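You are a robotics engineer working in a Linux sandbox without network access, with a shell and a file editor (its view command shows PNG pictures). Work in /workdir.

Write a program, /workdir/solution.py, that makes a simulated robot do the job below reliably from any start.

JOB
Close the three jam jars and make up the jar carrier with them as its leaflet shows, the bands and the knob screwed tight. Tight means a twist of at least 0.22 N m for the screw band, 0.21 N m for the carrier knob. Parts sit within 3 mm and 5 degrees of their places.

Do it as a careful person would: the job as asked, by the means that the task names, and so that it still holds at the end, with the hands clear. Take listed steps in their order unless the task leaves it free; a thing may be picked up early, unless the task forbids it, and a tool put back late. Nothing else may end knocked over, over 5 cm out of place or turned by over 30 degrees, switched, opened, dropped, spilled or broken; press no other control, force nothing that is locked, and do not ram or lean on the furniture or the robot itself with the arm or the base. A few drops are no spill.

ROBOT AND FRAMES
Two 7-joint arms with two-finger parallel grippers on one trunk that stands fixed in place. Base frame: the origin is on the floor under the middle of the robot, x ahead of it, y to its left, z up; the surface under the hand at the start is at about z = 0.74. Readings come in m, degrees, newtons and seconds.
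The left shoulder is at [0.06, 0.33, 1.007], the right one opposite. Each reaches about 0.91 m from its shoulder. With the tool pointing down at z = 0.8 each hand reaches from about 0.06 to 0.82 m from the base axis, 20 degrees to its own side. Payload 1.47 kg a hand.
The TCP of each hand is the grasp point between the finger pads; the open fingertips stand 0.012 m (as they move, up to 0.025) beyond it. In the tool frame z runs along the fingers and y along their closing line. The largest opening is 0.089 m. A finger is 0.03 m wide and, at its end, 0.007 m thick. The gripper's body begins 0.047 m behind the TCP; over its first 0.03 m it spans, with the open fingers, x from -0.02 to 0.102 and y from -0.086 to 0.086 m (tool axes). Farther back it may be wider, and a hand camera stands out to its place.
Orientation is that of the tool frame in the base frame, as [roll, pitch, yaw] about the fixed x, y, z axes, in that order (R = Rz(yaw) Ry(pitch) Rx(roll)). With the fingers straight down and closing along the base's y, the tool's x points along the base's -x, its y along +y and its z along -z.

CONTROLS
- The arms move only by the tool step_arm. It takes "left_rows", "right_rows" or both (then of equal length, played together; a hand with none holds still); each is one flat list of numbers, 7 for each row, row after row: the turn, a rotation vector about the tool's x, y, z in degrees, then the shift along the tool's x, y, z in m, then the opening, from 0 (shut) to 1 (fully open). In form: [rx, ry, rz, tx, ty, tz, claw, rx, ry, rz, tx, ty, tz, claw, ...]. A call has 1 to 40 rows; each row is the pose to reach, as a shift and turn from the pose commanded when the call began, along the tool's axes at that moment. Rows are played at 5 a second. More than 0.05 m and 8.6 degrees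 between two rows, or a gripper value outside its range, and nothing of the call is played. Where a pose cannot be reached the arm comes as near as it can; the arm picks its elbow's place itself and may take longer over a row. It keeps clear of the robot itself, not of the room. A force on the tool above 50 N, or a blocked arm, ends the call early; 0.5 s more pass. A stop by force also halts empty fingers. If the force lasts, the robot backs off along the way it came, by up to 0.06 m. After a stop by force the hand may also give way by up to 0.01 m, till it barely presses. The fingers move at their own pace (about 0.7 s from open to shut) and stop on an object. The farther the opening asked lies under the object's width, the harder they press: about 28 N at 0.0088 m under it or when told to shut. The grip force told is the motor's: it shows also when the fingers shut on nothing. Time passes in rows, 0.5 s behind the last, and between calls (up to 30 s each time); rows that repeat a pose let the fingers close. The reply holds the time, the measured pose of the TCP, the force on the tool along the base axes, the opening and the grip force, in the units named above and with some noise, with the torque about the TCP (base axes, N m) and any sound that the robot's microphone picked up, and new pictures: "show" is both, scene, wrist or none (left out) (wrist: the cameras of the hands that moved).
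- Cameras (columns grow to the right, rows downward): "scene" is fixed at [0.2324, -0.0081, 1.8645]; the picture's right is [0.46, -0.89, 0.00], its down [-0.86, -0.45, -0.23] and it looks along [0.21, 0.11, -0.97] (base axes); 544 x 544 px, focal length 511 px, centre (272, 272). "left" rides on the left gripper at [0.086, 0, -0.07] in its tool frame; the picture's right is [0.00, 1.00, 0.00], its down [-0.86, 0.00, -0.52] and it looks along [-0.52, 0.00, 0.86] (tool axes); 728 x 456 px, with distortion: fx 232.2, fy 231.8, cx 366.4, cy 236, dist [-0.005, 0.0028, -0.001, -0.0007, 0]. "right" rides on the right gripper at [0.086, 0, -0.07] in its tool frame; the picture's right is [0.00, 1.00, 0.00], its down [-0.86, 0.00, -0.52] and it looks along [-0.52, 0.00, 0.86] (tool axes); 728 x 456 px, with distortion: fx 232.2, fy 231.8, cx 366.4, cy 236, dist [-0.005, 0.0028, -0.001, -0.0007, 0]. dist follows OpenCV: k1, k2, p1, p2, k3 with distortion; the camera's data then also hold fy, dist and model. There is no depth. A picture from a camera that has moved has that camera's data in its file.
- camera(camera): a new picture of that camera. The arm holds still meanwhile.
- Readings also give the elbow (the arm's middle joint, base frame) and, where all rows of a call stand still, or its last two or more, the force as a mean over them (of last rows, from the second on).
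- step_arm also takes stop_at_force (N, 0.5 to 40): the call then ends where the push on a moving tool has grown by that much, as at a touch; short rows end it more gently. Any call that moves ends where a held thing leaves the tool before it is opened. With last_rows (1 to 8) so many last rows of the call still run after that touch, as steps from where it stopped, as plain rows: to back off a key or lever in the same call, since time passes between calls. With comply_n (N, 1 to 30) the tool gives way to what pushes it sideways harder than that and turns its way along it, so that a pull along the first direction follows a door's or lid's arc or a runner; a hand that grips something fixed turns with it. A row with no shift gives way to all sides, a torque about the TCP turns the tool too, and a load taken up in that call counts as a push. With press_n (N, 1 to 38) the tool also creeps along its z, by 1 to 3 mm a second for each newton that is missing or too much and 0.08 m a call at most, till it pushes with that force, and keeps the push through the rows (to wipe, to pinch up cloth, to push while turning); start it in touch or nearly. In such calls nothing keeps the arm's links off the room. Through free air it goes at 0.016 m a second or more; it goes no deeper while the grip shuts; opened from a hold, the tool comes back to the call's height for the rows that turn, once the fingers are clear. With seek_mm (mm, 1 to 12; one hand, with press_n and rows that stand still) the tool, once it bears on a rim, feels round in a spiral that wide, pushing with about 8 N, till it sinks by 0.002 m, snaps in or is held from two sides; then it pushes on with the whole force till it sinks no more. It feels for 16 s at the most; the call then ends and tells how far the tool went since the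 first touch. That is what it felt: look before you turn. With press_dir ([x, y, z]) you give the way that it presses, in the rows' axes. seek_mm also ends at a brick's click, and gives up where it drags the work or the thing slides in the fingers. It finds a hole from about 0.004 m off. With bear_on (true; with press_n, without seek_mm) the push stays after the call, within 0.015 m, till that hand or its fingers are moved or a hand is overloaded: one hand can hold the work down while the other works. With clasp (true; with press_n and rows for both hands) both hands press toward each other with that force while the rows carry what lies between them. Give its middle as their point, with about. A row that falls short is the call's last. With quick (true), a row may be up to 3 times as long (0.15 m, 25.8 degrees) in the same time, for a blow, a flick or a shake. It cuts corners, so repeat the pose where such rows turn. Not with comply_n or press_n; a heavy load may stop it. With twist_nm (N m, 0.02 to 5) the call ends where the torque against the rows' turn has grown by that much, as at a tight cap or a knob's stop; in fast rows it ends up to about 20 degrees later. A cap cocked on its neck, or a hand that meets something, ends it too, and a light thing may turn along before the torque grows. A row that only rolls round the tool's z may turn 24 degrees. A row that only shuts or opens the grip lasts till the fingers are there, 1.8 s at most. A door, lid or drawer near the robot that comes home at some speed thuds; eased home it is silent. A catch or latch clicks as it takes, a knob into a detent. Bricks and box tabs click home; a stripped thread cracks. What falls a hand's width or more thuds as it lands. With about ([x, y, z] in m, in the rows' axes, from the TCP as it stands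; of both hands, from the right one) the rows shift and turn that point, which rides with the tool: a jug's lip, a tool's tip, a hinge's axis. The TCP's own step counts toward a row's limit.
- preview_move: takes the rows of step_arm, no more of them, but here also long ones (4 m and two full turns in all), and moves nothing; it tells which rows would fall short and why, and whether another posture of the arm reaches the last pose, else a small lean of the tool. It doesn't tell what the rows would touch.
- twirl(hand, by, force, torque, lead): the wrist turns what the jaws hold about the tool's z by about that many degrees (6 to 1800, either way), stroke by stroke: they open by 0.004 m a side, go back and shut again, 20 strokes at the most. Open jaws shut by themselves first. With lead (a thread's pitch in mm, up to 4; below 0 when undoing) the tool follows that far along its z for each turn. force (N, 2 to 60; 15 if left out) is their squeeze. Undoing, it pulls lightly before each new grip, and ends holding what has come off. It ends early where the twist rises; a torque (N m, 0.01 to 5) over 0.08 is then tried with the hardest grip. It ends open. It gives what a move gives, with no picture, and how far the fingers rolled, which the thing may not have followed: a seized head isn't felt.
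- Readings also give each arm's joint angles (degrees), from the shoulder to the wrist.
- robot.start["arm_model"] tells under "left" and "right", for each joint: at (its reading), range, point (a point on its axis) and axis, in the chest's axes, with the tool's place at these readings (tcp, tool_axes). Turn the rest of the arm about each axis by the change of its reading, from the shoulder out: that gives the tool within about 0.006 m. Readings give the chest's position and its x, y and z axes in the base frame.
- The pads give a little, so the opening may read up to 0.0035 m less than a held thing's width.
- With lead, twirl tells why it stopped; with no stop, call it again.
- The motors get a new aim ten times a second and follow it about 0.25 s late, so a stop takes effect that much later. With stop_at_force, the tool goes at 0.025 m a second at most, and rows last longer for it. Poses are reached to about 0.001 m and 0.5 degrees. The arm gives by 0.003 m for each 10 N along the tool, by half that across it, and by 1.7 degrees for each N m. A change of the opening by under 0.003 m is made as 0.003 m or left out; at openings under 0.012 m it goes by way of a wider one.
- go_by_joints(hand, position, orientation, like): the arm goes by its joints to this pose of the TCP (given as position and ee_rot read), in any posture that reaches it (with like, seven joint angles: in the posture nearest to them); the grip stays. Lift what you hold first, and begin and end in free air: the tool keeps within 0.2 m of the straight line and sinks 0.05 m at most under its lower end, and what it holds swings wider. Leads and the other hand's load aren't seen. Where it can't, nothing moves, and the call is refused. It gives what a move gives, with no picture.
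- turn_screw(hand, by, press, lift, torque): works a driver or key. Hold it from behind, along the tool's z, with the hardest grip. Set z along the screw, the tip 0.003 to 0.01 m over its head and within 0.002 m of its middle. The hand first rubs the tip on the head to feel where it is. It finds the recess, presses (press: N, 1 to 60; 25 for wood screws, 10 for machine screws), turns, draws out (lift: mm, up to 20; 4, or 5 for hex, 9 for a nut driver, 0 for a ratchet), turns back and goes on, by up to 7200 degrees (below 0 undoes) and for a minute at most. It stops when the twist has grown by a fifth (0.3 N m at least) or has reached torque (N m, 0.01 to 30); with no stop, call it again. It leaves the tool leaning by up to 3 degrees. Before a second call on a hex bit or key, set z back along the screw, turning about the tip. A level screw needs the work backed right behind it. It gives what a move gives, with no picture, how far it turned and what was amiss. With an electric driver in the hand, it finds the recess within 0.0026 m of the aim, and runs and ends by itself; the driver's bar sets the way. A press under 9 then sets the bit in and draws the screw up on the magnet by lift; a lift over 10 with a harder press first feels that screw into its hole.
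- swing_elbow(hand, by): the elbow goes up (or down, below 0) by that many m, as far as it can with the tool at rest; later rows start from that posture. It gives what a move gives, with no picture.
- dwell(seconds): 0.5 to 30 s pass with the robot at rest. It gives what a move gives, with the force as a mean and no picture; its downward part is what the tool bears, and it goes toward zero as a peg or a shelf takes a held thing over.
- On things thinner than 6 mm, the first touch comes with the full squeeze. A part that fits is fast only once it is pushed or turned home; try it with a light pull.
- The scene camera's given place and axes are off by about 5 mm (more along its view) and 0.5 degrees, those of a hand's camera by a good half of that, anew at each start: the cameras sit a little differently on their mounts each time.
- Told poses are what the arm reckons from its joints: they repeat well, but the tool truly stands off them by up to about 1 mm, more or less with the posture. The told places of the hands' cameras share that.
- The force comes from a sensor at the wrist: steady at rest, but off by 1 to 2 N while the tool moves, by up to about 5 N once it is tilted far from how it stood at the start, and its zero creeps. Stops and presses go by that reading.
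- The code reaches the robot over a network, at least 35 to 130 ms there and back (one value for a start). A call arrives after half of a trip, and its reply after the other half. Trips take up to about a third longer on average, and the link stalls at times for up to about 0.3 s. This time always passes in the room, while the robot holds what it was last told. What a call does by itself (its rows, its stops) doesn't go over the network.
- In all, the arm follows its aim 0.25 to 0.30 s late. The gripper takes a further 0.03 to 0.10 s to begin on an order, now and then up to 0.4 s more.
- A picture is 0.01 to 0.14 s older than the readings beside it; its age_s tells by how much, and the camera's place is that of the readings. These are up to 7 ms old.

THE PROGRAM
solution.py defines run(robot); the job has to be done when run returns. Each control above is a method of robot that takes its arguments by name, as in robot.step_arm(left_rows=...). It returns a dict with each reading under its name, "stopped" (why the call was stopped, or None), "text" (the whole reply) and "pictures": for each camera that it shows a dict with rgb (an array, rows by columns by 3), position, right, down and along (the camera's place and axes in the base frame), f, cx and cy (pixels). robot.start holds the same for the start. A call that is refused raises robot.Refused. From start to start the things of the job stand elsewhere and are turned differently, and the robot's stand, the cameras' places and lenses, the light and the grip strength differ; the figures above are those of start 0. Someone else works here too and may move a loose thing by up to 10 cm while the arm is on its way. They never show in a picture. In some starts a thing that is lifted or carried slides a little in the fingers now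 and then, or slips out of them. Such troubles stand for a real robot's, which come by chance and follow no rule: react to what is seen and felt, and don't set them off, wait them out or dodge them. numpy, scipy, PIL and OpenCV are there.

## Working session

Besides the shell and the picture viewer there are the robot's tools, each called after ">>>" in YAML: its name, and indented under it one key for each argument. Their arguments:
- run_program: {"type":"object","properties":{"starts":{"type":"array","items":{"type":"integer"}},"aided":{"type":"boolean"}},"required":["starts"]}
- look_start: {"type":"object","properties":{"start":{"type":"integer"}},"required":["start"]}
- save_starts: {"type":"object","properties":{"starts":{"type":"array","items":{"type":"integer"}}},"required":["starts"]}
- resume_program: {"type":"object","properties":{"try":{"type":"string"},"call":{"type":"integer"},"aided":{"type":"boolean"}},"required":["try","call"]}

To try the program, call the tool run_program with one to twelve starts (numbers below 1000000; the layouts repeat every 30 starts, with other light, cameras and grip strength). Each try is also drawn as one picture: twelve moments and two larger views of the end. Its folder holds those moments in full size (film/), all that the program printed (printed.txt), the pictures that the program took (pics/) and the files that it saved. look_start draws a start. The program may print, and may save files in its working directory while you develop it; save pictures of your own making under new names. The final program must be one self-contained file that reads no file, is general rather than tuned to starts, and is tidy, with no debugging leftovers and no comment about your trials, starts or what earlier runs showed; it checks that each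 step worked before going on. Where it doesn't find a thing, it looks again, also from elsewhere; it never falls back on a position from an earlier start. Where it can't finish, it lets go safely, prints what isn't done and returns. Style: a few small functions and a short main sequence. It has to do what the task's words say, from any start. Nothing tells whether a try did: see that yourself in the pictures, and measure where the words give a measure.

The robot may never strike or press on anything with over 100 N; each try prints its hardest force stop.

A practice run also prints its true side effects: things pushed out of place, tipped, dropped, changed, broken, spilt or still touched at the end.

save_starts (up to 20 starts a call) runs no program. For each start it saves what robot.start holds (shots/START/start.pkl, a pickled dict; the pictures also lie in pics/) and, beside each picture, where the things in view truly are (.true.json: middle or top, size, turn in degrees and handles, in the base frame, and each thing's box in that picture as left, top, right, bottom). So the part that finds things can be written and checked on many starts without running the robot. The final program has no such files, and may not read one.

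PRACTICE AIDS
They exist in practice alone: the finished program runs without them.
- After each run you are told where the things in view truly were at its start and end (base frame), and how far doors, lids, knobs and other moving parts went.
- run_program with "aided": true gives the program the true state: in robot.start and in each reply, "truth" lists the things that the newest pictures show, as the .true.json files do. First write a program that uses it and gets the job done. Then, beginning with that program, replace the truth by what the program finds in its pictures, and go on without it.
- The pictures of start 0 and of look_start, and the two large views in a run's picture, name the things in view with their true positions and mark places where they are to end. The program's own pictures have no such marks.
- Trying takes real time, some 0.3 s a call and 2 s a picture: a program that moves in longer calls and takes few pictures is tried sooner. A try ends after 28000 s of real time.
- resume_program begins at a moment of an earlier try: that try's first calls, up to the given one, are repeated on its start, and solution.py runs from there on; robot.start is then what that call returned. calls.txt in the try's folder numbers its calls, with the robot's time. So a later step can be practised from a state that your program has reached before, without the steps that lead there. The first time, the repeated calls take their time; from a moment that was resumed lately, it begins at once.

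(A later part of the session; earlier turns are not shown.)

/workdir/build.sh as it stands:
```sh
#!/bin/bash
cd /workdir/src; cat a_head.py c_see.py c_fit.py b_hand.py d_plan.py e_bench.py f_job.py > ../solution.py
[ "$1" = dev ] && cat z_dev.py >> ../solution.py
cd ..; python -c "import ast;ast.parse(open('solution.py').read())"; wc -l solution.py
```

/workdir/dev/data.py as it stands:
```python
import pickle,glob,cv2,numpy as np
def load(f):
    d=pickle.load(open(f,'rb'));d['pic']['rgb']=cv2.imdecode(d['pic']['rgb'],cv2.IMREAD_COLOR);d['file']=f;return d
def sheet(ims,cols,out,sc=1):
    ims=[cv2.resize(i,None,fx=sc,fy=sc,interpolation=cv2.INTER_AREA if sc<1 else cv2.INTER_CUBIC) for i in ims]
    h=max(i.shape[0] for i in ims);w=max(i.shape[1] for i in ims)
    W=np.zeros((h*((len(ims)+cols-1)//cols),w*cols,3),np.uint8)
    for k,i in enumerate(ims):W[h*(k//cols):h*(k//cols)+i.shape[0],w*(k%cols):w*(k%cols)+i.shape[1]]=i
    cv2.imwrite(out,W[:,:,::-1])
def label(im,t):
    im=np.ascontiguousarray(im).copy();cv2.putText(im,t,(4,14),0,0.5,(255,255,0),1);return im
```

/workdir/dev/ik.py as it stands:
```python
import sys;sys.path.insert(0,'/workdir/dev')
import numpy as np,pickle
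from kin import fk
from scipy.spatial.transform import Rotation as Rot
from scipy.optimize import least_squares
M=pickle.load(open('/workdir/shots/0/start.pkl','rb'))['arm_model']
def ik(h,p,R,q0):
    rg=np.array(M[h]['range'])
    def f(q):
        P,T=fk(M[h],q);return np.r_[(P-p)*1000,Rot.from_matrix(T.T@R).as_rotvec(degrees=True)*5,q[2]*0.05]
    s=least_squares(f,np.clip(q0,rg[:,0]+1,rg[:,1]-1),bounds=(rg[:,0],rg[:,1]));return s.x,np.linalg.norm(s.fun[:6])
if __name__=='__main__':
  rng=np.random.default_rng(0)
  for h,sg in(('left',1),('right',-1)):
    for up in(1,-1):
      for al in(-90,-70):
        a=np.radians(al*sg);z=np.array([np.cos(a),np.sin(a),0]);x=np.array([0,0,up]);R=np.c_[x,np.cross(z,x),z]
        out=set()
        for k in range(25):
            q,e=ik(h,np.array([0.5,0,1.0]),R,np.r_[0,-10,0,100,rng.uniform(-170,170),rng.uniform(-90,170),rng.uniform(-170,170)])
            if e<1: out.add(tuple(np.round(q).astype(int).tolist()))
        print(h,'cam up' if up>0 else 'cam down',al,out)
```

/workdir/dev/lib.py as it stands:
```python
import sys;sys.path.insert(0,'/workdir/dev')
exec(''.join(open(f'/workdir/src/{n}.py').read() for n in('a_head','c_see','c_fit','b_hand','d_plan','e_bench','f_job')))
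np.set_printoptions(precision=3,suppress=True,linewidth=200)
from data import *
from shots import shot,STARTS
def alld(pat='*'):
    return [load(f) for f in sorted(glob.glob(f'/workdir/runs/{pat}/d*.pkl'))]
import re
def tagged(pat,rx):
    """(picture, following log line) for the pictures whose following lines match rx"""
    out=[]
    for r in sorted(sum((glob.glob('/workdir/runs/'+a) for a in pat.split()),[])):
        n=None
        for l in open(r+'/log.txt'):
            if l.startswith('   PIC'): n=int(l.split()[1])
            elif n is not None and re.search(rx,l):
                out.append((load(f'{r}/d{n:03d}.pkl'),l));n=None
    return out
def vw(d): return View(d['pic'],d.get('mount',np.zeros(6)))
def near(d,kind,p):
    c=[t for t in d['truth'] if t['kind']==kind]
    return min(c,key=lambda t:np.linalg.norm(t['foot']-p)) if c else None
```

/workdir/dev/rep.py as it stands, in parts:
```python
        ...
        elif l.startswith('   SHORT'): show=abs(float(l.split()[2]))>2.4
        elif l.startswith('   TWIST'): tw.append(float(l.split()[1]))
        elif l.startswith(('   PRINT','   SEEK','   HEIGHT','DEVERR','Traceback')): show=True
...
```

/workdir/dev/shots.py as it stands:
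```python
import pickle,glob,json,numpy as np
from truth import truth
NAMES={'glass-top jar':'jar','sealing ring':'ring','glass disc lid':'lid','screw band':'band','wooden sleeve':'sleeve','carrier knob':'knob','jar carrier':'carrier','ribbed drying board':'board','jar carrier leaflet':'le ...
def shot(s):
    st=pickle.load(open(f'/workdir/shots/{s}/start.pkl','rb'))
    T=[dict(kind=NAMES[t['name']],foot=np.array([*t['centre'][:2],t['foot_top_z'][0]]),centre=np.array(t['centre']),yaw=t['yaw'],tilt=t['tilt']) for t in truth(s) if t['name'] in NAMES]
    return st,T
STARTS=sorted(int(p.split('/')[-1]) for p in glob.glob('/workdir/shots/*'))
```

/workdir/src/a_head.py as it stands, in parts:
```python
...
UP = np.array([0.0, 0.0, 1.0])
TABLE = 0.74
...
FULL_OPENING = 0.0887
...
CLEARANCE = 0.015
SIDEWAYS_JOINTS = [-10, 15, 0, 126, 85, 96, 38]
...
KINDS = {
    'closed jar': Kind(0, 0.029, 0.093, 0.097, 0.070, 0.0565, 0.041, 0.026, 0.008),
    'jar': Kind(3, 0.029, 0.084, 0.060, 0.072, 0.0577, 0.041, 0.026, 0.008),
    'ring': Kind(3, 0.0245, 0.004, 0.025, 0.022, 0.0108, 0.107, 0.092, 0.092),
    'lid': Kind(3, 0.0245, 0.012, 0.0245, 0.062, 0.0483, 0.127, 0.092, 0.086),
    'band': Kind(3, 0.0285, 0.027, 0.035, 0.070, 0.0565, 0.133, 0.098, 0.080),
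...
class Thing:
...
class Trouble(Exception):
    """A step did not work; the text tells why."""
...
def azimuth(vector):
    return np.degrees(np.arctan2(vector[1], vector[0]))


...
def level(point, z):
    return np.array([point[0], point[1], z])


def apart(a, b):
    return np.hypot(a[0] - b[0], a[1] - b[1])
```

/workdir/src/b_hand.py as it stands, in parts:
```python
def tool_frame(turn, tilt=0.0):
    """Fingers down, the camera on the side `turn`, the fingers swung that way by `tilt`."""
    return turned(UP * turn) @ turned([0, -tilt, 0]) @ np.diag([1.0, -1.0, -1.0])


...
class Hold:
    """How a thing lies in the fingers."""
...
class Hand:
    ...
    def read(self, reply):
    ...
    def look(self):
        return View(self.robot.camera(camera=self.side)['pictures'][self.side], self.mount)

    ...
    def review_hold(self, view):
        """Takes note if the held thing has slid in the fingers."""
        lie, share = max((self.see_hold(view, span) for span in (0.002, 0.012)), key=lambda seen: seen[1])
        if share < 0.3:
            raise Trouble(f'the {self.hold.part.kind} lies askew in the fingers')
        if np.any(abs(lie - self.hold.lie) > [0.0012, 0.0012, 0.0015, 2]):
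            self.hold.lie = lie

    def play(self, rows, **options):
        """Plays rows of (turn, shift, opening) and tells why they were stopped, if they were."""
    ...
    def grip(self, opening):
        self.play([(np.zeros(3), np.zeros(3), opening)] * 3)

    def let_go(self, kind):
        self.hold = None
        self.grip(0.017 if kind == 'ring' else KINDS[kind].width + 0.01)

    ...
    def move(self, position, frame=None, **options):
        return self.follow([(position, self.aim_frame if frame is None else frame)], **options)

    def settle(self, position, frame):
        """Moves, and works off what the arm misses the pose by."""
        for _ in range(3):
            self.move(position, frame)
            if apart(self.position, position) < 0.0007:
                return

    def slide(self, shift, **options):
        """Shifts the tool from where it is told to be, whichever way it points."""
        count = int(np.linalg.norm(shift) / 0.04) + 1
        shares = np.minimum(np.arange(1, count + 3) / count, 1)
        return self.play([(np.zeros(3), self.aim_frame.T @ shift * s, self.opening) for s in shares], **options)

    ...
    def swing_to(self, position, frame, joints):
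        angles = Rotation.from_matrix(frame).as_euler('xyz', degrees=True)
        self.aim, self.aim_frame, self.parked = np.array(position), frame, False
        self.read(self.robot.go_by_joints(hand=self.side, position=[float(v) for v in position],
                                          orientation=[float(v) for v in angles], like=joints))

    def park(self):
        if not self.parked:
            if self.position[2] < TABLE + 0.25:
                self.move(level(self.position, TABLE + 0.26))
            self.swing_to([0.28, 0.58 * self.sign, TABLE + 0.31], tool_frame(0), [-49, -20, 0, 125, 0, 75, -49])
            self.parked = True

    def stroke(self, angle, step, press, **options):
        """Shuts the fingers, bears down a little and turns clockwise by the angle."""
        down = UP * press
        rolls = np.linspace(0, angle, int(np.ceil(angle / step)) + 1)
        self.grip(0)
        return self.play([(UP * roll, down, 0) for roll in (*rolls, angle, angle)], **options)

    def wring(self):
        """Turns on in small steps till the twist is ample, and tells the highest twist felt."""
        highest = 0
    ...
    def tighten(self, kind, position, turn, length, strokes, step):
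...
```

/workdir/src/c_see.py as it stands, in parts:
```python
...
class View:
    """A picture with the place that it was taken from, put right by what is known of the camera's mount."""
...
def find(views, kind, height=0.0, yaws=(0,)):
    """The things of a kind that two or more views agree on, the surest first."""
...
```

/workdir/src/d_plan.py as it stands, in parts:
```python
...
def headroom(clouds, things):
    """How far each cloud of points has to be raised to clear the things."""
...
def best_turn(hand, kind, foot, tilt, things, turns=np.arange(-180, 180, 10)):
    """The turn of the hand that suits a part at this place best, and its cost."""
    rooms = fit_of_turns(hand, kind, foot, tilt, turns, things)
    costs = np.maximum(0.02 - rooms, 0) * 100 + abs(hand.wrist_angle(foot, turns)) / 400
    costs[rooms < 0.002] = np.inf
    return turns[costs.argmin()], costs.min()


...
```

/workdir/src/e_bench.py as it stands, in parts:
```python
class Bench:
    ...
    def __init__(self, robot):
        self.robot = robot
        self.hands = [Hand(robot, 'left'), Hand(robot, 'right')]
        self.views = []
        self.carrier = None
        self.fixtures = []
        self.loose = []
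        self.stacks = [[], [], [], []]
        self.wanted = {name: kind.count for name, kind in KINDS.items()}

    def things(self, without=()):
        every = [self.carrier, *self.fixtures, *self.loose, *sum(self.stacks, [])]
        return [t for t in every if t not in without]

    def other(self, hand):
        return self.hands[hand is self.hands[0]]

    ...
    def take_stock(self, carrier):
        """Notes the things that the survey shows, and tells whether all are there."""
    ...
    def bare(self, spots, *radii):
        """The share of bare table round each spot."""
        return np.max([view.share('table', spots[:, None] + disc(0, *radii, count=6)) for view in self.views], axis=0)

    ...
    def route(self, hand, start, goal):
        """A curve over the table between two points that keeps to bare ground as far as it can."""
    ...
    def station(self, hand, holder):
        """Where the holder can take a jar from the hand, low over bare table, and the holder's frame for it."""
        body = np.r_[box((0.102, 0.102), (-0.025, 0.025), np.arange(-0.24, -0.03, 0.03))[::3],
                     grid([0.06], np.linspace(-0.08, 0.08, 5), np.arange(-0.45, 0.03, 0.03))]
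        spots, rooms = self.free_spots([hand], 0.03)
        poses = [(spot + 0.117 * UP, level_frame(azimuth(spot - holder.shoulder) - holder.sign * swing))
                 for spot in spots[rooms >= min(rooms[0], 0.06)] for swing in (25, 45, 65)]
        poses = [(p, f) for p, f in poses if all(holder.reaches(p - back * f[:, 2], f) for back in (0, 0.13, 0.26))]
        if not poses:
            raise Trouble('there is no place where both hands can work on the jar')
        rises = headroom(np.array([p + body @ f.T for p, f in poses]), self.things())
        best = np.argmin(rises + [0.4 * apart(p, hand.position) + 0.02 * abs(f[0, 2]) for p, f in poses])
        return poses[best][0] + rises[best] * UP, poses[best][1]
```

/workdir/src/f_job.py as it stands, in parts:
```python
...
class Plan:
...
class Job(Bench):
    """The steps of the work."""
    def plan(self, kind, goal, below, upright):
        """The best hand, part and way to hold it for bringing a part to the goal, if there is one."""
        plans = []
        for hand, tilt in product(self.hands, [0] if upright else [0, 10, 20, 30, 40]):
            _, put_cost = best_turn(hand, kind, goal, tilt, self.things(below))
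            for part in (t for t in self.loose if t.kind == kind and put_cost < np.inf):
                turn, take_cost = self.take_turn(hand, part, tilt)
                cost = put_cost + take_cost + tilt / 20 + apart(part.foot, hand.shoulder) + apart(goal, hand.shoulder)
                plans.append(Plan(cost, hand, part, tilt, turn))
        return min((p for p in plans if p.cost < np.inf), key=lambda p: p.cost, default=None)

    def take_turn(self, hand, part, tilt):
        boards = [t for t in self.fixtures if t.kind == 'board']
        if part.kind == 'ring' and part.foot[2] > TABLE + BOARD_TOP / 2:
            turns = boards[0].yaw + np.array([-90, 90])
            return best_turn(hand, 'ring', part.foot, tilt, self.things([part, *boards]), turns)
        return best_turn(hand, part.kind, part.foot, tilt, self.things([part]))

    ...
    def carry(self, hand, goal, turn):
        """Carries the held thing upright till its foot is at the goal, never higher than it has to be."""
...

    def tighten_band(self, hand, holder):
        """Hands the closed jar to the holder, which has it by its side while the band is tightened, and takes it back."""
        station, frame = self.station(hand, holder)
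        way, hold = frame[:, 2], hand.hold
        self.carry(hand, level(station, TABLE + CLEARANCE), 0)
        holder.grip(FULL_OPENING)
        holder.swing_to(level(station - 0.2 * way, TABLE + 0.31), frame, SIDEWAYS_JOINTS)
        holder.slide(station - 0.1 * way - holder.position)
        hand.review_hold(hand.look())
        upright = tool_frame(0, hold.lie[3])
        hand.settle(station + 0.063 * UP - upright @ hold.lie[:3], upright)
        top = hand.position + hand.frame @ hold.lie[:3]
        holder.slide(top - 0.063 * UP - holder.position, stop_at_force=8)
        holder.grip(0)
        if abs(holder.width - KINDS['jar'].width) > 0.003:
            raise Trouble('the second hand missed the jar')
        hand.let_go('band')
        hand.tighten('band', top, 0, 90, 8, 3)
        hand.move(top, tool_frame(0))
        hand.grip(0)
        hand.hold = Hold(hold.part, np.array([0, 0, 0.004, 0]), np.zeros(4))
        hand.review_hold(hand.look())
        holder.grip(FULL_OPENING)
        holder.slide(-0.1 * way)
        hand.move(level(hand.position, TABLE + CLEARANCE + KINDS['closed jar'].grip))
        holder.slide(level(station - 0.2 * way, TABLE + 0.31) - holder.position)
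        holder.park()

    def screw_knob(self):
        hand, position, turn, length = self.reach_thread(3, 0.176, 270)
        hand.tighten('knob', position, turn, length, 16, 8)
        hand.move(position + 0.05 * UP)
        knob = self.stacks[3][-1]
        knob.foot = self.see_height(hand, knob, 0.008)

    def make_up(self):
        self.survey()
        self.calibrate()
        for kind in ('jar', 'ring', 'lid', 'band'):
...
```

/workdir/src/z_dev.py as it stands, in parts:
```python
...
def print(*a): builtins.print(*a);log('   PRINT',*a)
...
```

```bash
cd /workdir && cat > dev/ed.py <<'E'
def sub(f,a,b,n=1):
    f='/workdir/src/'+f+'.py';s=open(f).read();assert s.count(a)>=1,(f,a);open(f,'w').write(s.replace(a,b) if n==0 else s.replace(a,b,n))
def between(f,a,b,new):
    f='/workdir/src/'+f+'.py';s=open(f).read();i=s.index(a);j=s.index(b,i) if b else len(s);open(f,'w').write(s[:i]+new+s[j:])
E
PYTHONPATH=dev python - <<'E'
from ed import *
between('f_job','        plans = []\n','    def take_turn','''        plans, parts = [], [t for t in self.loose if t.kind == kind]
        for hand, tilt in product(self.hands, [0] if upright else [0, 10, 20, 30, 40]):
            _, put_cost = best_turn(hand, kind, goal, tilt, self.things(below + parts))
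            for part in parts if put_cost < np.inf else []:
                turn, take_cost = self.take_turn(hand, part, tilt)
                cost = put_cost + take_cost + tilt / 20 + apart(part.foot, hand.shoulder) + apart(goal, hand.shoulder)
                plans.append(Plan(cost, hand, part, tilt, turn))
        return min((p for p in plans if p.cost < np.inf), key=lambda p: p.cost, default=None)

''')
between('f_job','    def tighten_band(','    def screw_knob','''    def tighten_band(self, hand, holder):
        """Holds the closed jar out over bare table, where the holder has it by its side while the band is tightened."""
        station, frame = self.station(hand, holder)
        way, hold = frame[:, 2], hand.hold
        aside = level(station - 0.2 * way, TABLE + 0.31)
        self.carry(hand, level(station, TABLE + CLEARANCE), 0)
        holder.grip(FULL_OPENING)
        holder.swing_to(aside, frame, SIDEWAYS_JOINTS)
        try:
            hand.review_hold(hand.look())
            upright = tool_frame(0, hold.lie[3])
            hand.settle(station + 0.063 * UP - upright @ hold.lie[:3], upright)
            top = hand.position + hand.frame @ hold.lie[:3]
            holder.slide(top - 0.063 * UP - 0.1 * way - holder.position)
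            holder.slide(top - 0.063 * UP - holder.position, stop_at_force=8)
            holder.grip(0)
            if abs(holder.width - KINDS['jar'].width) > 0.003:
                raise Trouble('the second hand missed the jar')
            self.turn_band(hand, top)
        finally:
            holder.grip(FULL_OPENING)
            holder.slide(station - 0.1 * way - holder.position if apart(holder.position, station) < 0.1 else 0 * way)
            holder.slide(aside - holder.position)
            holder.park()

    def turn_band(self, hand, top):
        """Tightens the band while the other hand has the jar, and takes the jar back in any case."""
        part = hand.hold.part
        hand.let_go('band')
        try:
            hand.tighten('band', top, 0, 90, 8, 3)
        finally:
            hand.move(top, tool_frame(0))
            hand.hold = Hold(part, np.array([0, 0, 0.004, 0]), np.zeros(4))
            hand.grip(0)
        hand.review_hold(hand.look())

''')
sub('b_hand','''        self.grip(0)
        return self.play([(UP * roll''','''        self.grip(0)
        if self.width < 0.02:
            self.grip(0.06)
            raise Trouble('there is nothing to turn between the fingers')
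        return self.play([(UP * roll''')
sub('e_bench','''        self.views = []
        for viewpoints''','''        self.views = []
        for viewpoints''')
E
./build.sh dev
cat > dev/r2.py <<'E'
from lib import *
from ik import ik
import time
class R: pass
def mk(s):
    st,T=shot(s);r=R();r.start=st;j=Job(r)
    j.views=[View(p) for p in st['pictures'].values()]
    for t in T:
        th=Thing(t['kind'],t['foot'].copy(),t['yaw'])
        if t['kind']=='carrier': th.yaw+=30;j.carrier=th
        elif t['kind']=='board': j.fixtures.append(th)
        elif t['kind']!='leaflet': j.loose.append(th)
    return j
if __name__=='__main__':
  import glob
  for run in sorted(glob.glob('/workdir/runs/02[01]_*')):
    s=int(run.split('start')[1]);
    D=[load(f) for f in sorted(glob.glob(run+'/d00[0-6].pkl'))]
    j=mk(s);j.views=[View(d['pic']) for d in D];j.loose=[];j.fixtures=[];yaw=j.carrier.yaw;j.carrier=None
    j.take_stock(find(j.views,'carrier')[0]);j.carrier.yaw=yaw
    j.loose=[t for t in j.loose if t.kind in('band','sleeve','knob')]
    out=[]
    for k in range(3):
        j.stacks=[[Thing('closed jar',j.seat('jar',i))] if i!=k else [] for i in range(3)]+[[]]
        seat=j.seat('jar',k);h=min(j.hands,key=lambda h:apart(seat,h.shoulder));h.position=seat+0.1*UP;o=j.other(h)
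        t=time.time();p,f=j.station(h,o);t1=time.time()-t
        q,e=ik(o.side,p,f,np.array(SIDEWAYS_JOINTS));q2,e2=ik(o.side,level(p-0.2*f[:,2],1.05),f,np.array(SIDEWAYS_JOINTS))
        t=time.time();c=j.route(h,seat,p);t2=time.time()-t
        print(s,o.side,seat[:2],p,round(azimuth(f[:,2])),'dist %.2f route %.2f'%(apart(p,seat),np.linalg.norm(np.diff(c,axis=0),axis=1).sum()),'ik %.1f %.1f'%(e,e2),q2.round(),'t %.1f %.1f'%(t1,t2))
E
python dev/r2.py
```

```text
1179 solution.py
31 right [0.589 0.031] [ 0.42  -0.     0.857] 88 dist 0.17 route 0.31 ik 0.0 0.0 [-21.  -6.   0. 143.  76. 103.  42.] t 0.0 0.2
31 right [0.593 0.139] [ 0.42  -0.     0.857] 88 dist 0.22 route 0.44 ik 0.0 0.0 [-21.  -6.   0. 143.  76. 103.  42.] t 0.0 0.2
31 right [0.498 0.088] [ 0.42  -0.     0.857] 88 dist 0.12 route 0.16 ik 0.0 0.0 [-21.  -6.   0. 143.  76. 103.  42.] t 0.0 0.2
34 left [ 0.747 -0.082] [0.51  0.03  0.857] -99 dist 0.26 route 0.43 ik 0.0 0.0 [-18.  24.  -0. 104.  73. 111.  48.] t 0.0 0.2
34 right [0.73  0.024] [0.57  0.12  0.885] 66 dist 0.19 route 0.29 ik 0.0 0.0 [ 12. -10.   0. 146. 117.  67.  38.] t 0.0 0.2
34 left [ 0.647 -0.044] [0.51  0.03  0.857] -99 dist 0.16 route 0.16 ik 0.0 0.0 [-18.  24.  -0. 104.  73. 111.  48.] t 0.0 0.2
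36 right [0.475 0.185] [0.42  0.27  0.913] 84 dist 0.10 route 0.15 ik 0.0 0.0 [ 31.  -6.   0. 143. 118.  65.  37.] t 0.0 0.2
36 right [0.471 0.077] [ 0.57  -0.09   0.857] 90 dist 0.19 route 0.26 ik 0.0 0.0 [-25.  27.  -0. 100.  74. 109.  50.] t 0.0 0.2
36 right [0.566 0.128] [0.66  0.09  0.873] 100 dist 0.10 route 0.15 ik 0.0 0.0 [ -3.  53.   0.  61.  85. 102.  66.] t 0.0 0.2
38 right [0.457 0.058] [0.36  0.03  0.857] 95 dist 0.10 route 0.20 ik 0.0 0.0 [-17.  -8.   0. 144.  73. 105.  41.] t 0.0 0.2
38 right [0.564 0.052] [0.66  0.15  0.873] 84 dist 0.14 route 0.21 ik 0.0 0.0 [  5.  26.   0. 102.  97.  81.  51.] t 0.0 0.2
38 right [0.515 0.148] [ 0.36  -0.     0.857] 93 dist 0.21 route 0.45 ik 0.0 0.0 [-24.  -9.  -0. 146.  70. 108.  40.] t 0.0 0.2
39 right [0.593 0.096] [ 0.63  -0.     0.857] 95 dist 0.10 route 0.15 ik 0.0 0.0 [-12.  39.   0.  82.  81. 105.  58.] t 0.0 0.2
39 right [0.58  0.203] [ 0.63  -0.     0.857] 95 dist 0.21 route 0.38 ik 0.0 0.0 [-12.  39.   0.  82.  81. 105.  58.] t 0.0 0.2
39 right [0.494 0.138] [0.39  0.12  0.857] 79 dist 0.11 route 0.19 ik 0.0 0.0 [  7. -32.   0. 165. 103.  77.  45.] t 0.0 0.2
40 left [ 0.592 -0.015] [0.42  0.12  0.857] -75 dist 0.22 route 0.44 ik 0.0 0.0 [-46. -10.  -0. 147.  66. 111.  39.] t 0.0 0.2
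40 right [0.59  0.092] [0.39  0.15  0.857] 80 dist 0.21 route 0.35 ik 0.0 0.0 [ 13. -27.   0. 162. 106.  74.  43.] t 0.1 0.2
40 right [0.498 0.037] [0.39  0.03  0.857] 92 dist 0.11 route 0.20 ik 0.0 0.0 [-16.  -6.  -0. 143.  76. 103.  42.] t 0.0 0.2
41 right [0.589 0.063] [0.42  0.03  0.857] 90 dist 0.17 route 0.33 ik 0.0 0.0 [-16.  -4.  -0. 141.  78. 101.  42.] t 0.0 0.2
41 right [0.593 0.171] [0.42  0.03  0.857] 90 dist 0.22 route 0.50 ik 0.0 0.0 [-16.  -4.  -0. 141.  78. 101.  42.] t 0.0 0.2
41 right [0.498 0.12 ] [0.39  0.12  0.857] 79 dist 0.11 route 0.19 ik 0.0 0.0 [  7. -32.   0. 165. 103.  77.  45.] t 0.0 0.2
42 right [0.555 0.151] [0.66  0.06  0.857] 98 dist 0.14 route 0.26 ik 0.0 0.0 [ -6.  49.   0.  66.  84. 103.  64.] t 0.0 0.2
42 right [0.449 0.13 ] [0.36  0.18  0.857] 85 dist 0.10 route 0.15 ik 0.0 0.0 [ 19. -25.   0. 161. 108.  73.  42.] t 0.0 0.2
42 right [0.52  0.049] [0.66  0.06  0.857] 98 dist 0.14 route 0.28 ik 0.0 0.0 [ -6.  49.   0.  66.  84. 103.  64.] t 0.0 0.2
43 right [0.553 0.065] [0.45  0.06  0.857] 70 dist 0.10 route 0.30 ik 0.0 0.0 [ -3. -33.   0. 166. 101.  78.  46.] t 0.0 0.2
43 right [0.661 0.061] [0.45  0.03  0.873] 88 dist 0.21 route 0.29 ik 0.0 0.0 [-15.  -2.  -0. 139.  81.  98.  43.] t 0.0 0.2
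43 right [0.61  0.156] [0.45  0.21  0.857] 79 dist 0.17 route 0.28 ik 0.0 0.0 [ 23. -12.  -0. 149. 116.  67.  38.] t 0.0 0.2
44 right [0.513 0.105] [ 0.6   -0.     0.857] 56 dist 0.14 route 0.28 ik 0.0 0.0 [ -4. -18.   0. 154. 113.  70.  40.] t 0.0 0.2
44 right [0.509 0.213] [0.66  0.21  0.882] 87 dist 0.15 route 0.22 ik 0.0 0.0 [11. 32.  0. 93. 98. 79. 54.] t 0.0 0.2
44 right [0.418 0.156] [0.33  0.09  0.869] 102 dist 0.11 route 0.15 ik 0.0 0.0 [ -5.  -5.   0. 142.  77. 102.  42.] t 0.0 0.2
45 right [0.418 0.039] [0.36  0.15  0.913] 83 dist 0.13 route 0.21 ik 0.0 0.0 [ 13. -30.   0. 164. 104.  76.  44.] t 0.0 0.2
45 left [ 0.433 -0.067] [0.36  0.12  0.857] -100 dist 0.20 route 0.40 ik 0.0 0.0 [-36.  10.  -0. 122.  55. 122.  37.] t 0.0 0.2
45 left [ 0.517 -0.001] [0.45  0.15  0.857] -90 dist 0.17 route 0.29 ik 0.0 0.0 [-38.  14.  -0. 117.  62. 117.  41.] t 0.0 0.2
46 right [0.542 0.054] [ 0.57  -0.09   0.857] 90 dist 0.15 route 0.16 ik 0.0 0.0 [-25.  27.  -0. 100.  74. 109.  50.] t 0.0 0.2
46 right [0.536 0.161] [ 0.57  -0.09   0.857] 90 dist 0.25 route 0.45 ik 0.0 0.0 [-25.  27.  -0. 100.  74. 109.  50.] t 0.0 0.2
46 right [0.446 0.103] [0.36  0.03  0.869] 115 dist 0.11 route 0.21 ik 0.0 0.0 [ -9.  17.   0. 113.  66. 115.  44.] t 0.0 0.2
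47 right [0.675 0.031] [0.48  0.06  0.869] 68 dist 0.20 route 0.31 ik 0.0 0.0 [ -1. -29.  -0. 163. 105.  75.  44.] t 0.0 0.2
47 right [0.667 0.138] [0.48  0.06  0.869] 68 dist 0.20 route 0.41 ik 0.0 0.0 [ -1. -29.  -0. 163. 105.  75.  44.] t 0.0 0.2
47 right [0.578 0.078] [0.48  0.09  0.869] 90 dist 0.10 route 0.16 ik 0.0 0.0 [ -4.   4.   0. 132.  87.  93.  44.] t 0.0 0.2
48 left [ 0.63  -0.106] [0.48  0.06  0.857] -98 dist 0.22 route 0.47 ik 0.0 0.0 [-23.  20.  -0. 110.  69. 113.  46.] t 0.0 0.2
48 right [0.624 0.001] [ 0.39  -0.     0.857] 90 dist 0.23 route 0.35 ik 0.0 0.0 [-23.  -8.   0. 145.  73. 105.  41.] t 0.0 0.2
48 left [ 0.534 -0.057] [0.45  0.03  0.857] -103 dist 0.12 route 0.23 ik 0.0 0.0 [-19.  20.   0. 111.  69. 113.  45.] t 0.0 0.2
49 right [0.466 0.011] [ 0.36  -0.     0.857] 93 dist 0.11 route 0.21 ik 0.0 0.0 [-24.  -9.  -0. 146.  70. 108.  40.] t 0.0 0.2
49 right [0.574 0.011] [0.66  0.12  0.873] 82 dist 0.14 route 0.26 ik 0.0 0.0 [  2.  23.   0. 106.  96.  82.  50.] t 0.0 0.2
49 right [0.52  0.104] [ 0.36  -0.03   0.857] 90 dist 0.21 route 0.40 ik 0.0 0.0 [-30. -10.   0. 147.  67. 110.  39.] t 0.0 0.2
60 right [0.535 0.036] [ 0.57  -0.06   0.869] 93 dist 0.10 route 0.15 ik 0.0 0.0 [-21.  28.  -0.  98.  75. 109.  51.] t 0.0 0.2
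60 right [0.535 0.144] [ 0.39  -0.03   0.857] 87 dist 0.23 route 0.53 ik 0.0 0.0 [-29.  -9.  -0. 146.  70. 108.  40.] t 0.0 0.1
60 right [0.442 0.09 ] [ 0.39  -0.03   0.857] 87 dist 0.13 route 0.25 ik 0.0 0.0 [-29.  -9.  -0. 146.  70. 108.  40.] t 0.0 0.1
```

```bash
cd /workdir && PYTHONPATH=dev python - <<'E'
from ed import *
between('e_bench','        rises = headroom(np.array([p + body',None,'''        positions, frames = map(np.array, zip(*poses))
        rises = headroom(positions[:, None] + body @ frames.swapaxes(1, 2), self.things())
        costs = rises + 0.4 * np.linalg.norm(positions - hand.position, axis=1) + 0.02 * abs(frames[:, 0, 2])
        best = np.argmin(costs - 0.15 * self.bare(positions - 0.117 * UP, 0.06, 0.09))
        return positions[best] + rises[best] * UP, frames[best]
''')
E
./build.sh dev
```

```text
1181 solution.py
```

>>> run_program:
  starts: [45,47]
  aided: true

```text
start 45: the program ran to its end; ended at 1353 s after 623 calls; force stops 0; side effects: none; picture: runs/026_start45/film.png
truly, at the start (base frame, m): jar carrier middle [0.458, -0.014, 0.813], turned 98.0 degrees; glass-top jar middle [0.645, 0.356, 0.782], turned -15.0 degrees; sealing ring middle [0.425, -0.193, 0.756], turned -103.0 degrees; glass disc lid middle [0.729, -0.175, 0.746], turned 158.0 degrees; glass-top jar middle [0.395, 0.264, 0.782], turned 133.0 degrees; sealing ring middle [0.406, -0.273, 0.756], turned -103.0 degrees; glass disc lid middle [0.615, -0.228, 0.746], turned 39.0 degrees; glass-top jar middle [0.631, 0.256, 0.782], turned 59.0 degrees; sealing ring middle [0.387, -0.352, 0.756], turned -103.0 degrees; glass disc lid middle [0.711, -0.396, 0.746], turned -162.0 degrees; wooden sleeve middle [0.68, 0.164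, 0.77], turned 159.0 degrees; screw band middle [0.541, 0.161, 0.753], turned 85.0 degrees; screw band middle [0.634, 0.097, 0.753], turned 84.0 degrees; screw band middle [0.527, 0.303, 0.753], turned 10.0 degrees; carrier knob middle [0.672, -0.096, 0.755], turned 125.0 degrees; ribbed drying board middle [0.406, -0.273, 0.747], turned -103.0 degrees
truly, at the end (base frame, m): jar carrier middle [0.458, -0.014, 0.813], turned 98.0 degrees; glass-top jar middle [0.521, -0.007, 0.79], turned 141.0 degrees; glass disc lid middle [0.521, -0.006, 0.832], turned -136.0 degrees; glass-top jar middle [0.434, -0.073, 0.79], turned 92.0 degrees; glass disc lid middle [0.421, 0.036, 0.832], turned -86.0 degrees; glass-top jar middle [0.421, 0.036, 0.79], turned -7.0 degrees; glass disc lid middle [0.435, -0.073, 0.832], turned -157.0 degrees; wooden sleeve middle [0.458, -0.015, 0.845], turned 129.0 degrees; screw band middle [0.421, 0.036, 0.827], turned 153.0 degrees; screw band middle [0.521, -0.007, 0.827], turned 40.0 degrees; screw band middle [0.434, -0.073, 0.827], turned 174.0 degrees; carrier knob middle [0.458, -0.014, 0.89], turned 136.0 degrees
Looking again: the seat of the lid does not show
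solution.py:953: UserWarning: Gimbal lock detected. Setting third angle to zero since it is not possible to uniquely determine all angles.
  self.tighten_band(plan.hand, self.other(plan.hand))
The carrier is made up; the bands and the knob are tight.

start 47: the program ran to its end; ended at 420 s after 208 calls; force stops 0; side effects: none; picture: runs/026_start47/film.png
truly, at the start (base frame, m): jar carrier middle [0.637, 0.084, 0.813], turned -86.0 degrees; glass-top jar middle [0.599, 0.343, 0.782], turned -53.0 degrees; sealing ring middle [0.464, -0.075, 0.756], turned -95.0 degrees; glass disc lid middle [0.393, 0.031, 0.746], turned -141.0 degrees; glass-top jar middle [0.472, 0.391, 0.782], turned 56.0 degrees; sealing ring middle [0.456, -0.157, 0.756], turned -95.0 degrees; glass disc lid middle [0.554, -0.09, 0.746], turned 7.0 degrees; glass-top jar middle [0.476, 0.251, 0.782], turned -37.0 degrees; sealing ring middle [0.449, -0.238, 0.756], turned -95.0 degrees; glass disc lid middle [0.667, -0.095, 0.746], turned -125.0 degrees; wooden sleeve middle [0.803, -0.123, 0.77], turned 121.0 degrees; screw band middle [0.399, 0.145, 0.753], turned -77.0 degrees; screw band middle [0.69, 0.307, 0.753], turned 5.0 degrees; screw band middle [0.6, 0.612, 0.753], turned 163.0 degrees; carrier knob middle [0.549, -0.164, 0.755], turned -161.0 degrees; ribbed drying board middle [0.456, -0.157, 0.747], turned -95.0 degrees
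truly, at the end (base frame, m): jar carrier middle [0.637, 0.084, 0.813], turned -86.0 degrees; glass-top jar middle [0.669, 0.149, 0.789], turned -45.0 degrees; sealing ring middle [0.464, -0.075, 0.756], turned -95.0 degrees; glass disc lid middle [0.393, 0.031, 0.746], turned -141.0 degrees; glass-top jar middle [0.674, 0.033, 0.79], turned -4.0 degrees; sealing ring middle [0.457, -0.157, 0.756], turned -95.0 degrees; glass disc lid middle [0.554, -0.09, 0.746], turned 7.0 degrees; glass-top jar middle [0.576, 0.078, 0.79], turned 163.0 degrees; sealing ring middle [0.499, 0.32, 0.742], turned -76.0 degrees; glass disc lid middle [0.667, -0.095, 0.746], turned -125.0 degrees; wooden sleeve middle [0.803, -0.123, 0.77], turned 121.0 degrees; screw band middle [0.399, 0.145, 0.753], turned -77.0 degrees; screw band middle [0.69, 0.307, 0.753], turned 5.0 degrees; screw band middle [0.6, 0.612, 0.753], turned 163.0 degrees; carrier knob middle [0.549, -0.164, 0.755], turned -161.0 degrees
Looking again: the seat of the ring does not show
Looking again: the seat of the ring does not show
Looking again: the seat of the ring does not show
Not finished: the seat of the ring does not show
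```

```bash
cd /workdir && python dev/rep.py '026*'
```

```text
== 026_start45 853
   141.9  SHORT jar 17.1
   145.2  SEEK [ -0.6 1.1 -17.3]
   322.2  LOC lid check_seated<fit<insist [0.4207 0.0344 0.826 ] share 0.65 moved [0.5 0.1] ERR [-1.3 -1.6 0. ] 0
   334.8  LOC lid spot<take<fit [ 0.7083 -0.3957 0.74 ] share 0.47 moved [-1. -0.3] ERR [-2.7 0.3 -0. ] 0
   340.1  HOLD lid grasp<take 0.002 [ 1.1 -0.2 -0.7 -0.2] share 0.77 TRUE (([ 2.5, -0.6, 0. ]), 0)
   349.1  LOC mouth see_seat<put_on<fit None share 0.48 moved None ERR None 0
   349.1  PRINT Looking again: the seat of the lid does not show
   360.5  HOLD lid review_hold<set_down 0.002 [-0.1 -0.1 0.1 -0.1] share 0.81 TRUE (([ 2.4, 0.1, -0.5]), 0)
   360.5  HOLD lid review_hold<set_down 0.012 [-0.1 -0.1 0.1 -0.1] share 0.81 TRUE (([ 2.4, 0.1, -0.5]), 0)
   427.9  SHORT lid 2.7
   445.2  SEEK [-0.3 -2.1 -1.4]
   664.9  HOLD closed jar review_hold<put_on 0.002 [ 0.1 0.5 -1.2 0.1] share 0.71 TRUE (([ 0.6, -0.3, -1.6]), 1)
   664.9  HOLD closed jar review_hold<put_on 0.012 [ 0.1 0.5 -1.1 0.1] share 0.72 TRUE (([ 0.6, -0.3, -1.6]), 1)Traceback (most recent call last):
  File "/workdir/dev/rep.py", line 16, in <module>
    elif l.startswith('   SHORT'): show=abs(float(l.split()[2]))>2.4
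                                            ~~~~~^^^^^^^^^^^^^^
ValueError: could not convert string to float: 'jar'
```

View /workdir/runs/026_start47/film.png

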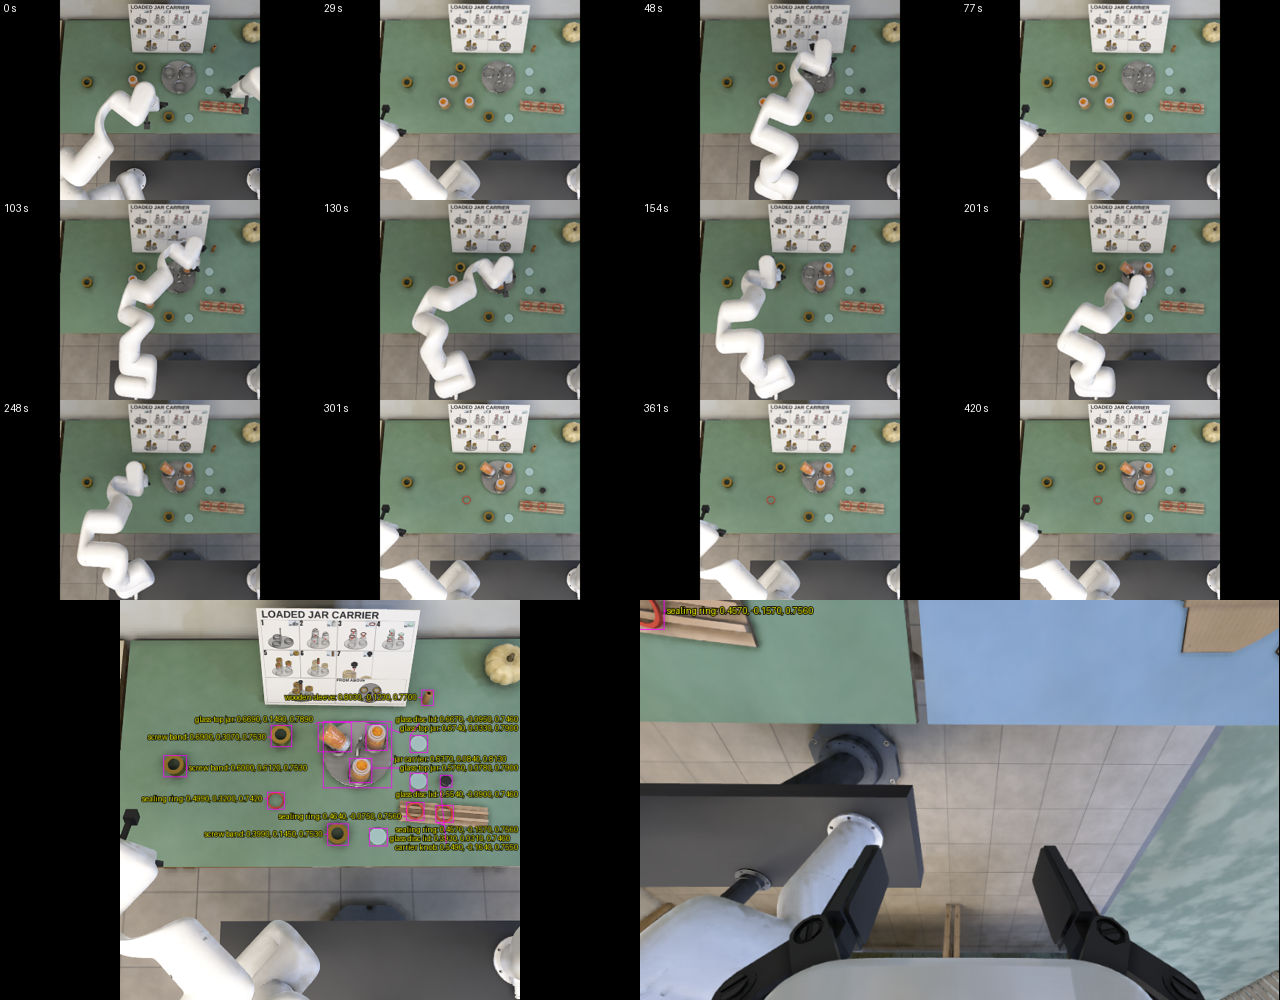

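```bash
cd /workdir && sed -i 's/float(l.split()\[2\]))>2.4/float(l.split()[-1]))>2.4/; s/tw.append(float(l.split()\[1\]))/tw.append(float(l.split()[-1]))/' dev/rep.py && python dev/rep.py '026*' | cut -c1-200; grep -n "" runs/026_start47/log.txt | sed -n '/^[0-9]*:14[0-9]\./,/^[0-9]*:17[5-9]\./p' | cut -c1-230
```

```text
== 026_start45 853
   141.9  SHORT jar 17.1
   145.2  SEEK [ -0.6 1.1 -17.3]
   322.2  LOC lid check_seated<fit<insist [0.4207 0.0344 0.826 ] share 0.65 moved [0.5 0.1] ERR [-1.3 -1.6 0. ] 0
   334.8  LOC lid spot<take<fit [ 0.7083 -0.3957 0.74 ] share 0.47 moved [-1. -0.3] ERR [-2.7 0.3 -0. ] 0
   340.1  HOLD lid grasp<take 0.002 [ 1.1 -0.2 -0.7 -0.2] share 0.77 TRUE (([ 2.5, -0.6, 0. ]), 0)
   349.1  LOC mouth see_seat<put_on<fit None share 0.48 moved None ERR None 0
   349.1  PRINT Looking again: the seat of the lid does not show
   360.5  HOLD lid review_hold<set_down 0.002 [-0.1 -0.1 0.1 -0.1] share 0.81 TRUE (([ 2.4, 0.1, -0.5]), 0)
   360.5  HOLD lid review_hold<set_down 0.012 [-0.1 -0.1 0.1 -0.1] share 0.81 TRUE (([ 2.4, 0.1, -0.5]), 0)
   427.9  SHORT lid 2.7
   445.2  SEEK [-0.3 -2.1 -1.4]
   664.9  HOLD closed jar review_hold<put_on 0.002 [ 0.1 0.5 -1.2 0.1] share 0.71 TRUE (([ 0.6, -0.3, -1.6]), 1)
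   664.9  HOLD closed jar review_hold<put_on 0.012 [ 0.1 0.5 -1.1 0.1] share 0.72 TRUE (([ 0.6, -0.3, -1.6]), 1)
   701.8  LOC lid see_seat<put_on<fit [0.4236 0.0396 0.826 ] share 0.42 moved [3.7 4.4] ERR [1.6 3.6 0. ] 0
   709.5  LOC band check_seated<fit<insist None share 0.76 moved None ERR None 0
   789.7  LOC closed jar spot<take<fit [0.4208 0.0329 0.748 ] share 0.81 moved [ 0.2 -0.3] ERR [-0.2 -2.1 -3. ] 0
   793.7  LOC closed jar take<fit<insist [0.4208 0.0325 0.748 ] share 0.53 moved [ 0.1 -0.4] ERR [-0.2 -2.5 -3. ] 0
   797.8  HOLD closed jar grasp<take 0.002 [ 0.2 -0.2 -1.9 1.8] share 0.56 TRUE (([ 2.1, 0.5, -2.5]), 0)
   888.8  SHORT closed jar 19.1
   894.8  SEEK [ -0.7 -1.5 -19.4]
   926.1  LOC lid see_seat<put_on<fit [ 0.5215 -0.0078 0.826 ] share 0.48 moved [2.4 0.1] ERR [ 1.5 -1.8 0. ] 0
   1019.1  HOLD closed jar grasp<take 0.002 [ 0.7 -0.3 -3.1 0.6] share 0.69 TRUE (([ 1.8, -0.1, -2.5]), 0)
   1034.2  HOLD closed jar review_hold<tighten_band 0.002 [ 1.2 -0.1 -3.6 0.1] share 0.68 TRUE (([ 2.5, -0.5, -2.9]), 0)
   1034.2  HOLD closed jar review_hold<tighten_band 0.012 [ 1.2 -0.1 -3.5 0.1] share 0.68 TRUE (([ 2.5, -0.5, -2.9]), 0)
   1346.3  HEIGHT knob [ 0.458 -0.0149 0.8766] share 0.62 [ 0.458 -0.014 0.875]
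   1346.3  PRINT The carrier is made up; the bands and the knob are tight.
   twists [0.46, 0.41, 0.46, 0.42] loc err p50/p95 [1.  2.1]
== 026_start47 300
   162.3  HOLD jar review_hold<put_on 0.002 [-0.1 1.8 -1.6 3. ] share 0.21 TRUE (([22.4, 0.2, 19.5]), 55)
   162.3  HOLD jar review_hold<put_on 0.012 [ 9.6 -1.1 6.4 -18.4] share 0.37 TRUE (([22.4, 0.2, 19.5]), 55)
   168.2  SHORT jar 5.8
   174.6  SEEK [ -2.6 -6.5 -12.6]
   177.5  LOC jar check_seated<fit<insist None share 0.28 moved None ERR None 115
   177.5  LOC jar check_seated<fit<insist [0.6633 0.1331 0.748 ] share 0.41 moved [ 3.3 -1.5] ERR [ -5.7 -15.9 13. ] 115
   205.6  LOC jar see_seat<put_on<fit None share 0.31 moved None ERR None 115
   205.6  PRINT Looking again: the seat of the ring does not show
   212.1 l carry<bring<set_down [0.532, 0.2983, 0.7804] [-179.8, 0.0, 8.4 ...  w 0.0 q 24 23 stopped in row 28 (left hand): the held thing left the tool; the commanded pose is now the measured one
   261.4  LOC jar see_seat<put_on<fit None share 0.26 moved None ERR None 115
   261.4  PRINT Looking again: the seat of the ring does not show
   331.4  LOC jar see_seat<put_on<fit None share 0.28 moved None ERR None 115
   331.4  PRINT Looking again: the seat of the ring does not show
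   397.9  LOC jar see_seat<put_on<fit None share 0.20 moved None ERR None 115
   397.9  PRINT Not finished: the seat of the ring does not show
   twists [] loc err p50/p95 [0.4 1. ]
99:142.3 l swing_to<park<take [0.2797, 0.5796, 1.0499] [180.0, -0.1, 0.0] F [0.2, 0.0, -0.2] T -0.01 w 0.068 q -1 -48 
100:145.5 l move<travel<take [0.5997, 0.3414, 0.9498] [180.0, 0.0, -0.1] F [0.0, 0.0, -0.3] T -0.01 w 0.0719 q 26 4 
101:147.5 l move<travel<take [0.5998, 0.3425, 0.9247] [180.0, -0.1, -0.1] F [-0.1, -0.2, 0.0] T 0.0 w 0.0719 q 29 5 
102:   PIC 26 take<fit
103:   LOC jar spot<take<fit [0.5988 0.3433 0.74  ] share 0.98 moved [-3.  -0.5] ERR [-0.2  0.3 -0. ] 0
104:149.0 l move<settle<take [0.5982, 0.343, 0.8635] [180.0, 0.0, -0.1] F [-0.2, -0.3, -0.2] T 0.0 w 0.0719 q 28 7 
105:   PIC 27 take<fit
106:   LOC jar take<fit<insist [0.5988 0.3431 0.74  ] share 0.93 moved [-0.  -0.2] ERR [-0.2  0.1 -0. ] 0
107:152.6 l move<take<fit [0.5985, 0.3433, 0.8] [180.0, -0.1, -0.1] F [-0.1, 0.0, 0.0] T 0.0 w 0.0719 q 24 10 
108:154.4 l grip<grasp<take [0.5987, 0.3431, 0.8003] [180.0, -0.1, -0.1] F [0.5, 0.0, 0.1] T 0.02 w 0.0576 q 24 10 
109:   PIC 28 grasp<take
110:   HOLD jar grasp<take 0.002 [ 0.4 -0.4 -0.3  0.7] share 0.83 TRUE (array([0.1, 0.1, 0. ]), 0)
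111:162.3 l carry<bring<put_on [0.6662, 0.1421, 0.8454] [179.8, -0.9, 60.2] F [1.8, 2.9, 2.6] T -0.03 w 0.048 q 16 85 
112:   PIC 29 put_on<fit
113:   HOLD jar review_hold<put_on 0.002 [-0.1  1.8 -1.6  3. ] share 0.21 TRUE (array([22.4,  0.2, 19.5]), 55)
114:   HOLD jar review_hold<put_on 0.012 [  9.6  -1.1   6.4 -18.4] share 0.37 TRUE (array([22.4,  0.2, 19.5]), 55)
115:   LOC carrier see_carrier<put_on<fit [0.637  0.0846 0.74  ] share 0.69 moved [0.3 0.3] ERR [-0.   0.6  0. ] 0
116:   CARRIER [0.637  0.0846 0.74  ] -54.4 share 0.28 1.6
117:165.4 l move<lower<put_on [0.6538, 0.1265, 0.8414] [-179.7, 19.5, 60.0] F [0.3, 0.0, -2.4] T -0.01 w 0.0469 q 24 73 
118:166.5 l move<settle<lower [0.6564, 0.1273, 0.8426] [-179.7, 18.2, 60.0] F [0.4, -0.1, -2.3] T -0.02 w 0.0469 q 23 74 
119:168.2 l move<lower<put_on [0.656, 0.1274, 0.8245] [-180.0, 18.4, 59.9] F [0.0, 0.0, -1.7] T -0.01 w 0.046 q 23 73 stopped in row 1 (left hand): the force on the tool changed by as much as was asked; the commanded pose now lies
120:   SHORT jar 5.8
121:174.6 l seek<put_on<fit [0.6534, 0.1209, 0.8119] [-179.6, 10.9, 61.0] F [-0.4, -0.7, -0.1] T 0.01 w 0.0451 q 19 79 the left tool went since the first touch: [-0.0032, -0.0061, -0.0102] | stopped in row 10 (left hand): it sank 
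122:   SEEK [ -2.6  -6.5 -12.6]
123:175.9 l grip<let_go<leave [0.6535, 0.1209, 0.8107] [-179.6, 10.9, 61.0] F [0.1, 0.1, -0.1] T 0.0 w 0.0675 q 19 79 
```

```bash
cd /workdir && python - <<'E'
import sys;sys.path.insert(0,'/workdir/dev')
from lib import *
ims=[label(load(f'/workdir/runs/026_start47/d{n:03d}.pkl')['pic']['rgb'][60:400,160:560],str(n)) for n in (29,30)]
for d,l in tagged('026_start45',r'see_seat'):
    ims.append(label(d['pic']['rgb'][60:400,160:560],l[7:12]+l[l.find('share'):][:11]+l[l.find('ERR'):-3]))
sheet(ims,4,'/workdir/t.png')
E
grep -h MOUNT runs/026*/log.txt runs/021_start4[57]/log.txt; grep "LOC" runs/026_start45/log.txt | sed 's/  */ /g' | awk '{print $2,$3,$4}' | sort | uniq -c | head -0; grep "LOC.*see_seat" runs/026_start45/log.txt | sed 's/  */ /g'
```

```text
   MOUNT [ 4.56  1.34 -3.85  0.08 -0.02 -0.37]
   MOUNT [ 3.29  2.06 -7.06 -0.01  0.34 -0.07]
   MOUNT [-0.    4.61  0.93 -0.15 -0.11  0.09]
   MOUNT [ 1.45 -3.79 -5.5  -0.31 -0.21  0.19]
   MOUNT [ 4.55  1.37 -3.64  0.08 -0.12 -0.22]
   MOUNT [ 3.13  1.9  -7.28 -0.01  0.45 -0.25]
   MOUNT [-0.31  4.61  0.82 -0.13 -0.01 -0.05]
   MOUNT [ 1.4  -3.93 -5.46 -0.33 -0.13  0.01]
 LOC jar see_seat<put_on<fit [0.4198 0.0338 0.748 ] share 0.58 moved [ 0.5 -0.1] ERR [-0.2 -1.2 0. ] 0
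 LOC jar see_seat<put_on<fit [ 0.5189 -0.0077 0.748 ] share 0.64 moved [-0.2 0.7] ERR [-1.1 -0.7 0. ] 0
 LOC jar see_seat<put_on<fit [ 0.4329 -0.0731 0.748 ] share 0.60 moved [-0.3 -1.1] ERR [-1.1 -1.1 0. ] 0
 LOC mouth see_seat<put_on<fit [0.4202 0.0343 0.748 ] share 0.64 moved [0.6 0.5] ERR [-0.8 -1.7 0. ] 0
 LOC mouth see_seat<put_on<fit None share 0.48 moved None ERR None 0
 LOC mouth see_seat<put_on<fit [ 0.4346 -0.0711 0.748 ] share 0.82 moved [1.6 0.6] ERR [-0.4 -0.1 0. ] 0
 LOC mouth see_seat<put_on<fit [ 0.5194 -0.0068 0.748 ] share 0.82 moved [0.3 1.5] ERR [-0.6 -0.8 0. ] 0
 LOC lid see_seat<put_on<fit [ 0.4351 -0.0734 0.826 ] share 0.52 moved [ 1.9 -2.1] ERR [-0.9 0.6 0. ] 0
 LOC lid see_seat<put_on<fit [0.4236 0.0396 0.826 ] share 0.42 moved [3.7 4.4] ERR [1.6 3.6 0. ] 0
 LOC lid see_seat<put_on<fit [ 0.5215 -0.0078 0.826 ] share 0.48 moved [2.4 0.1] ERR [ 1.5 -1.8 0. ] 0
```

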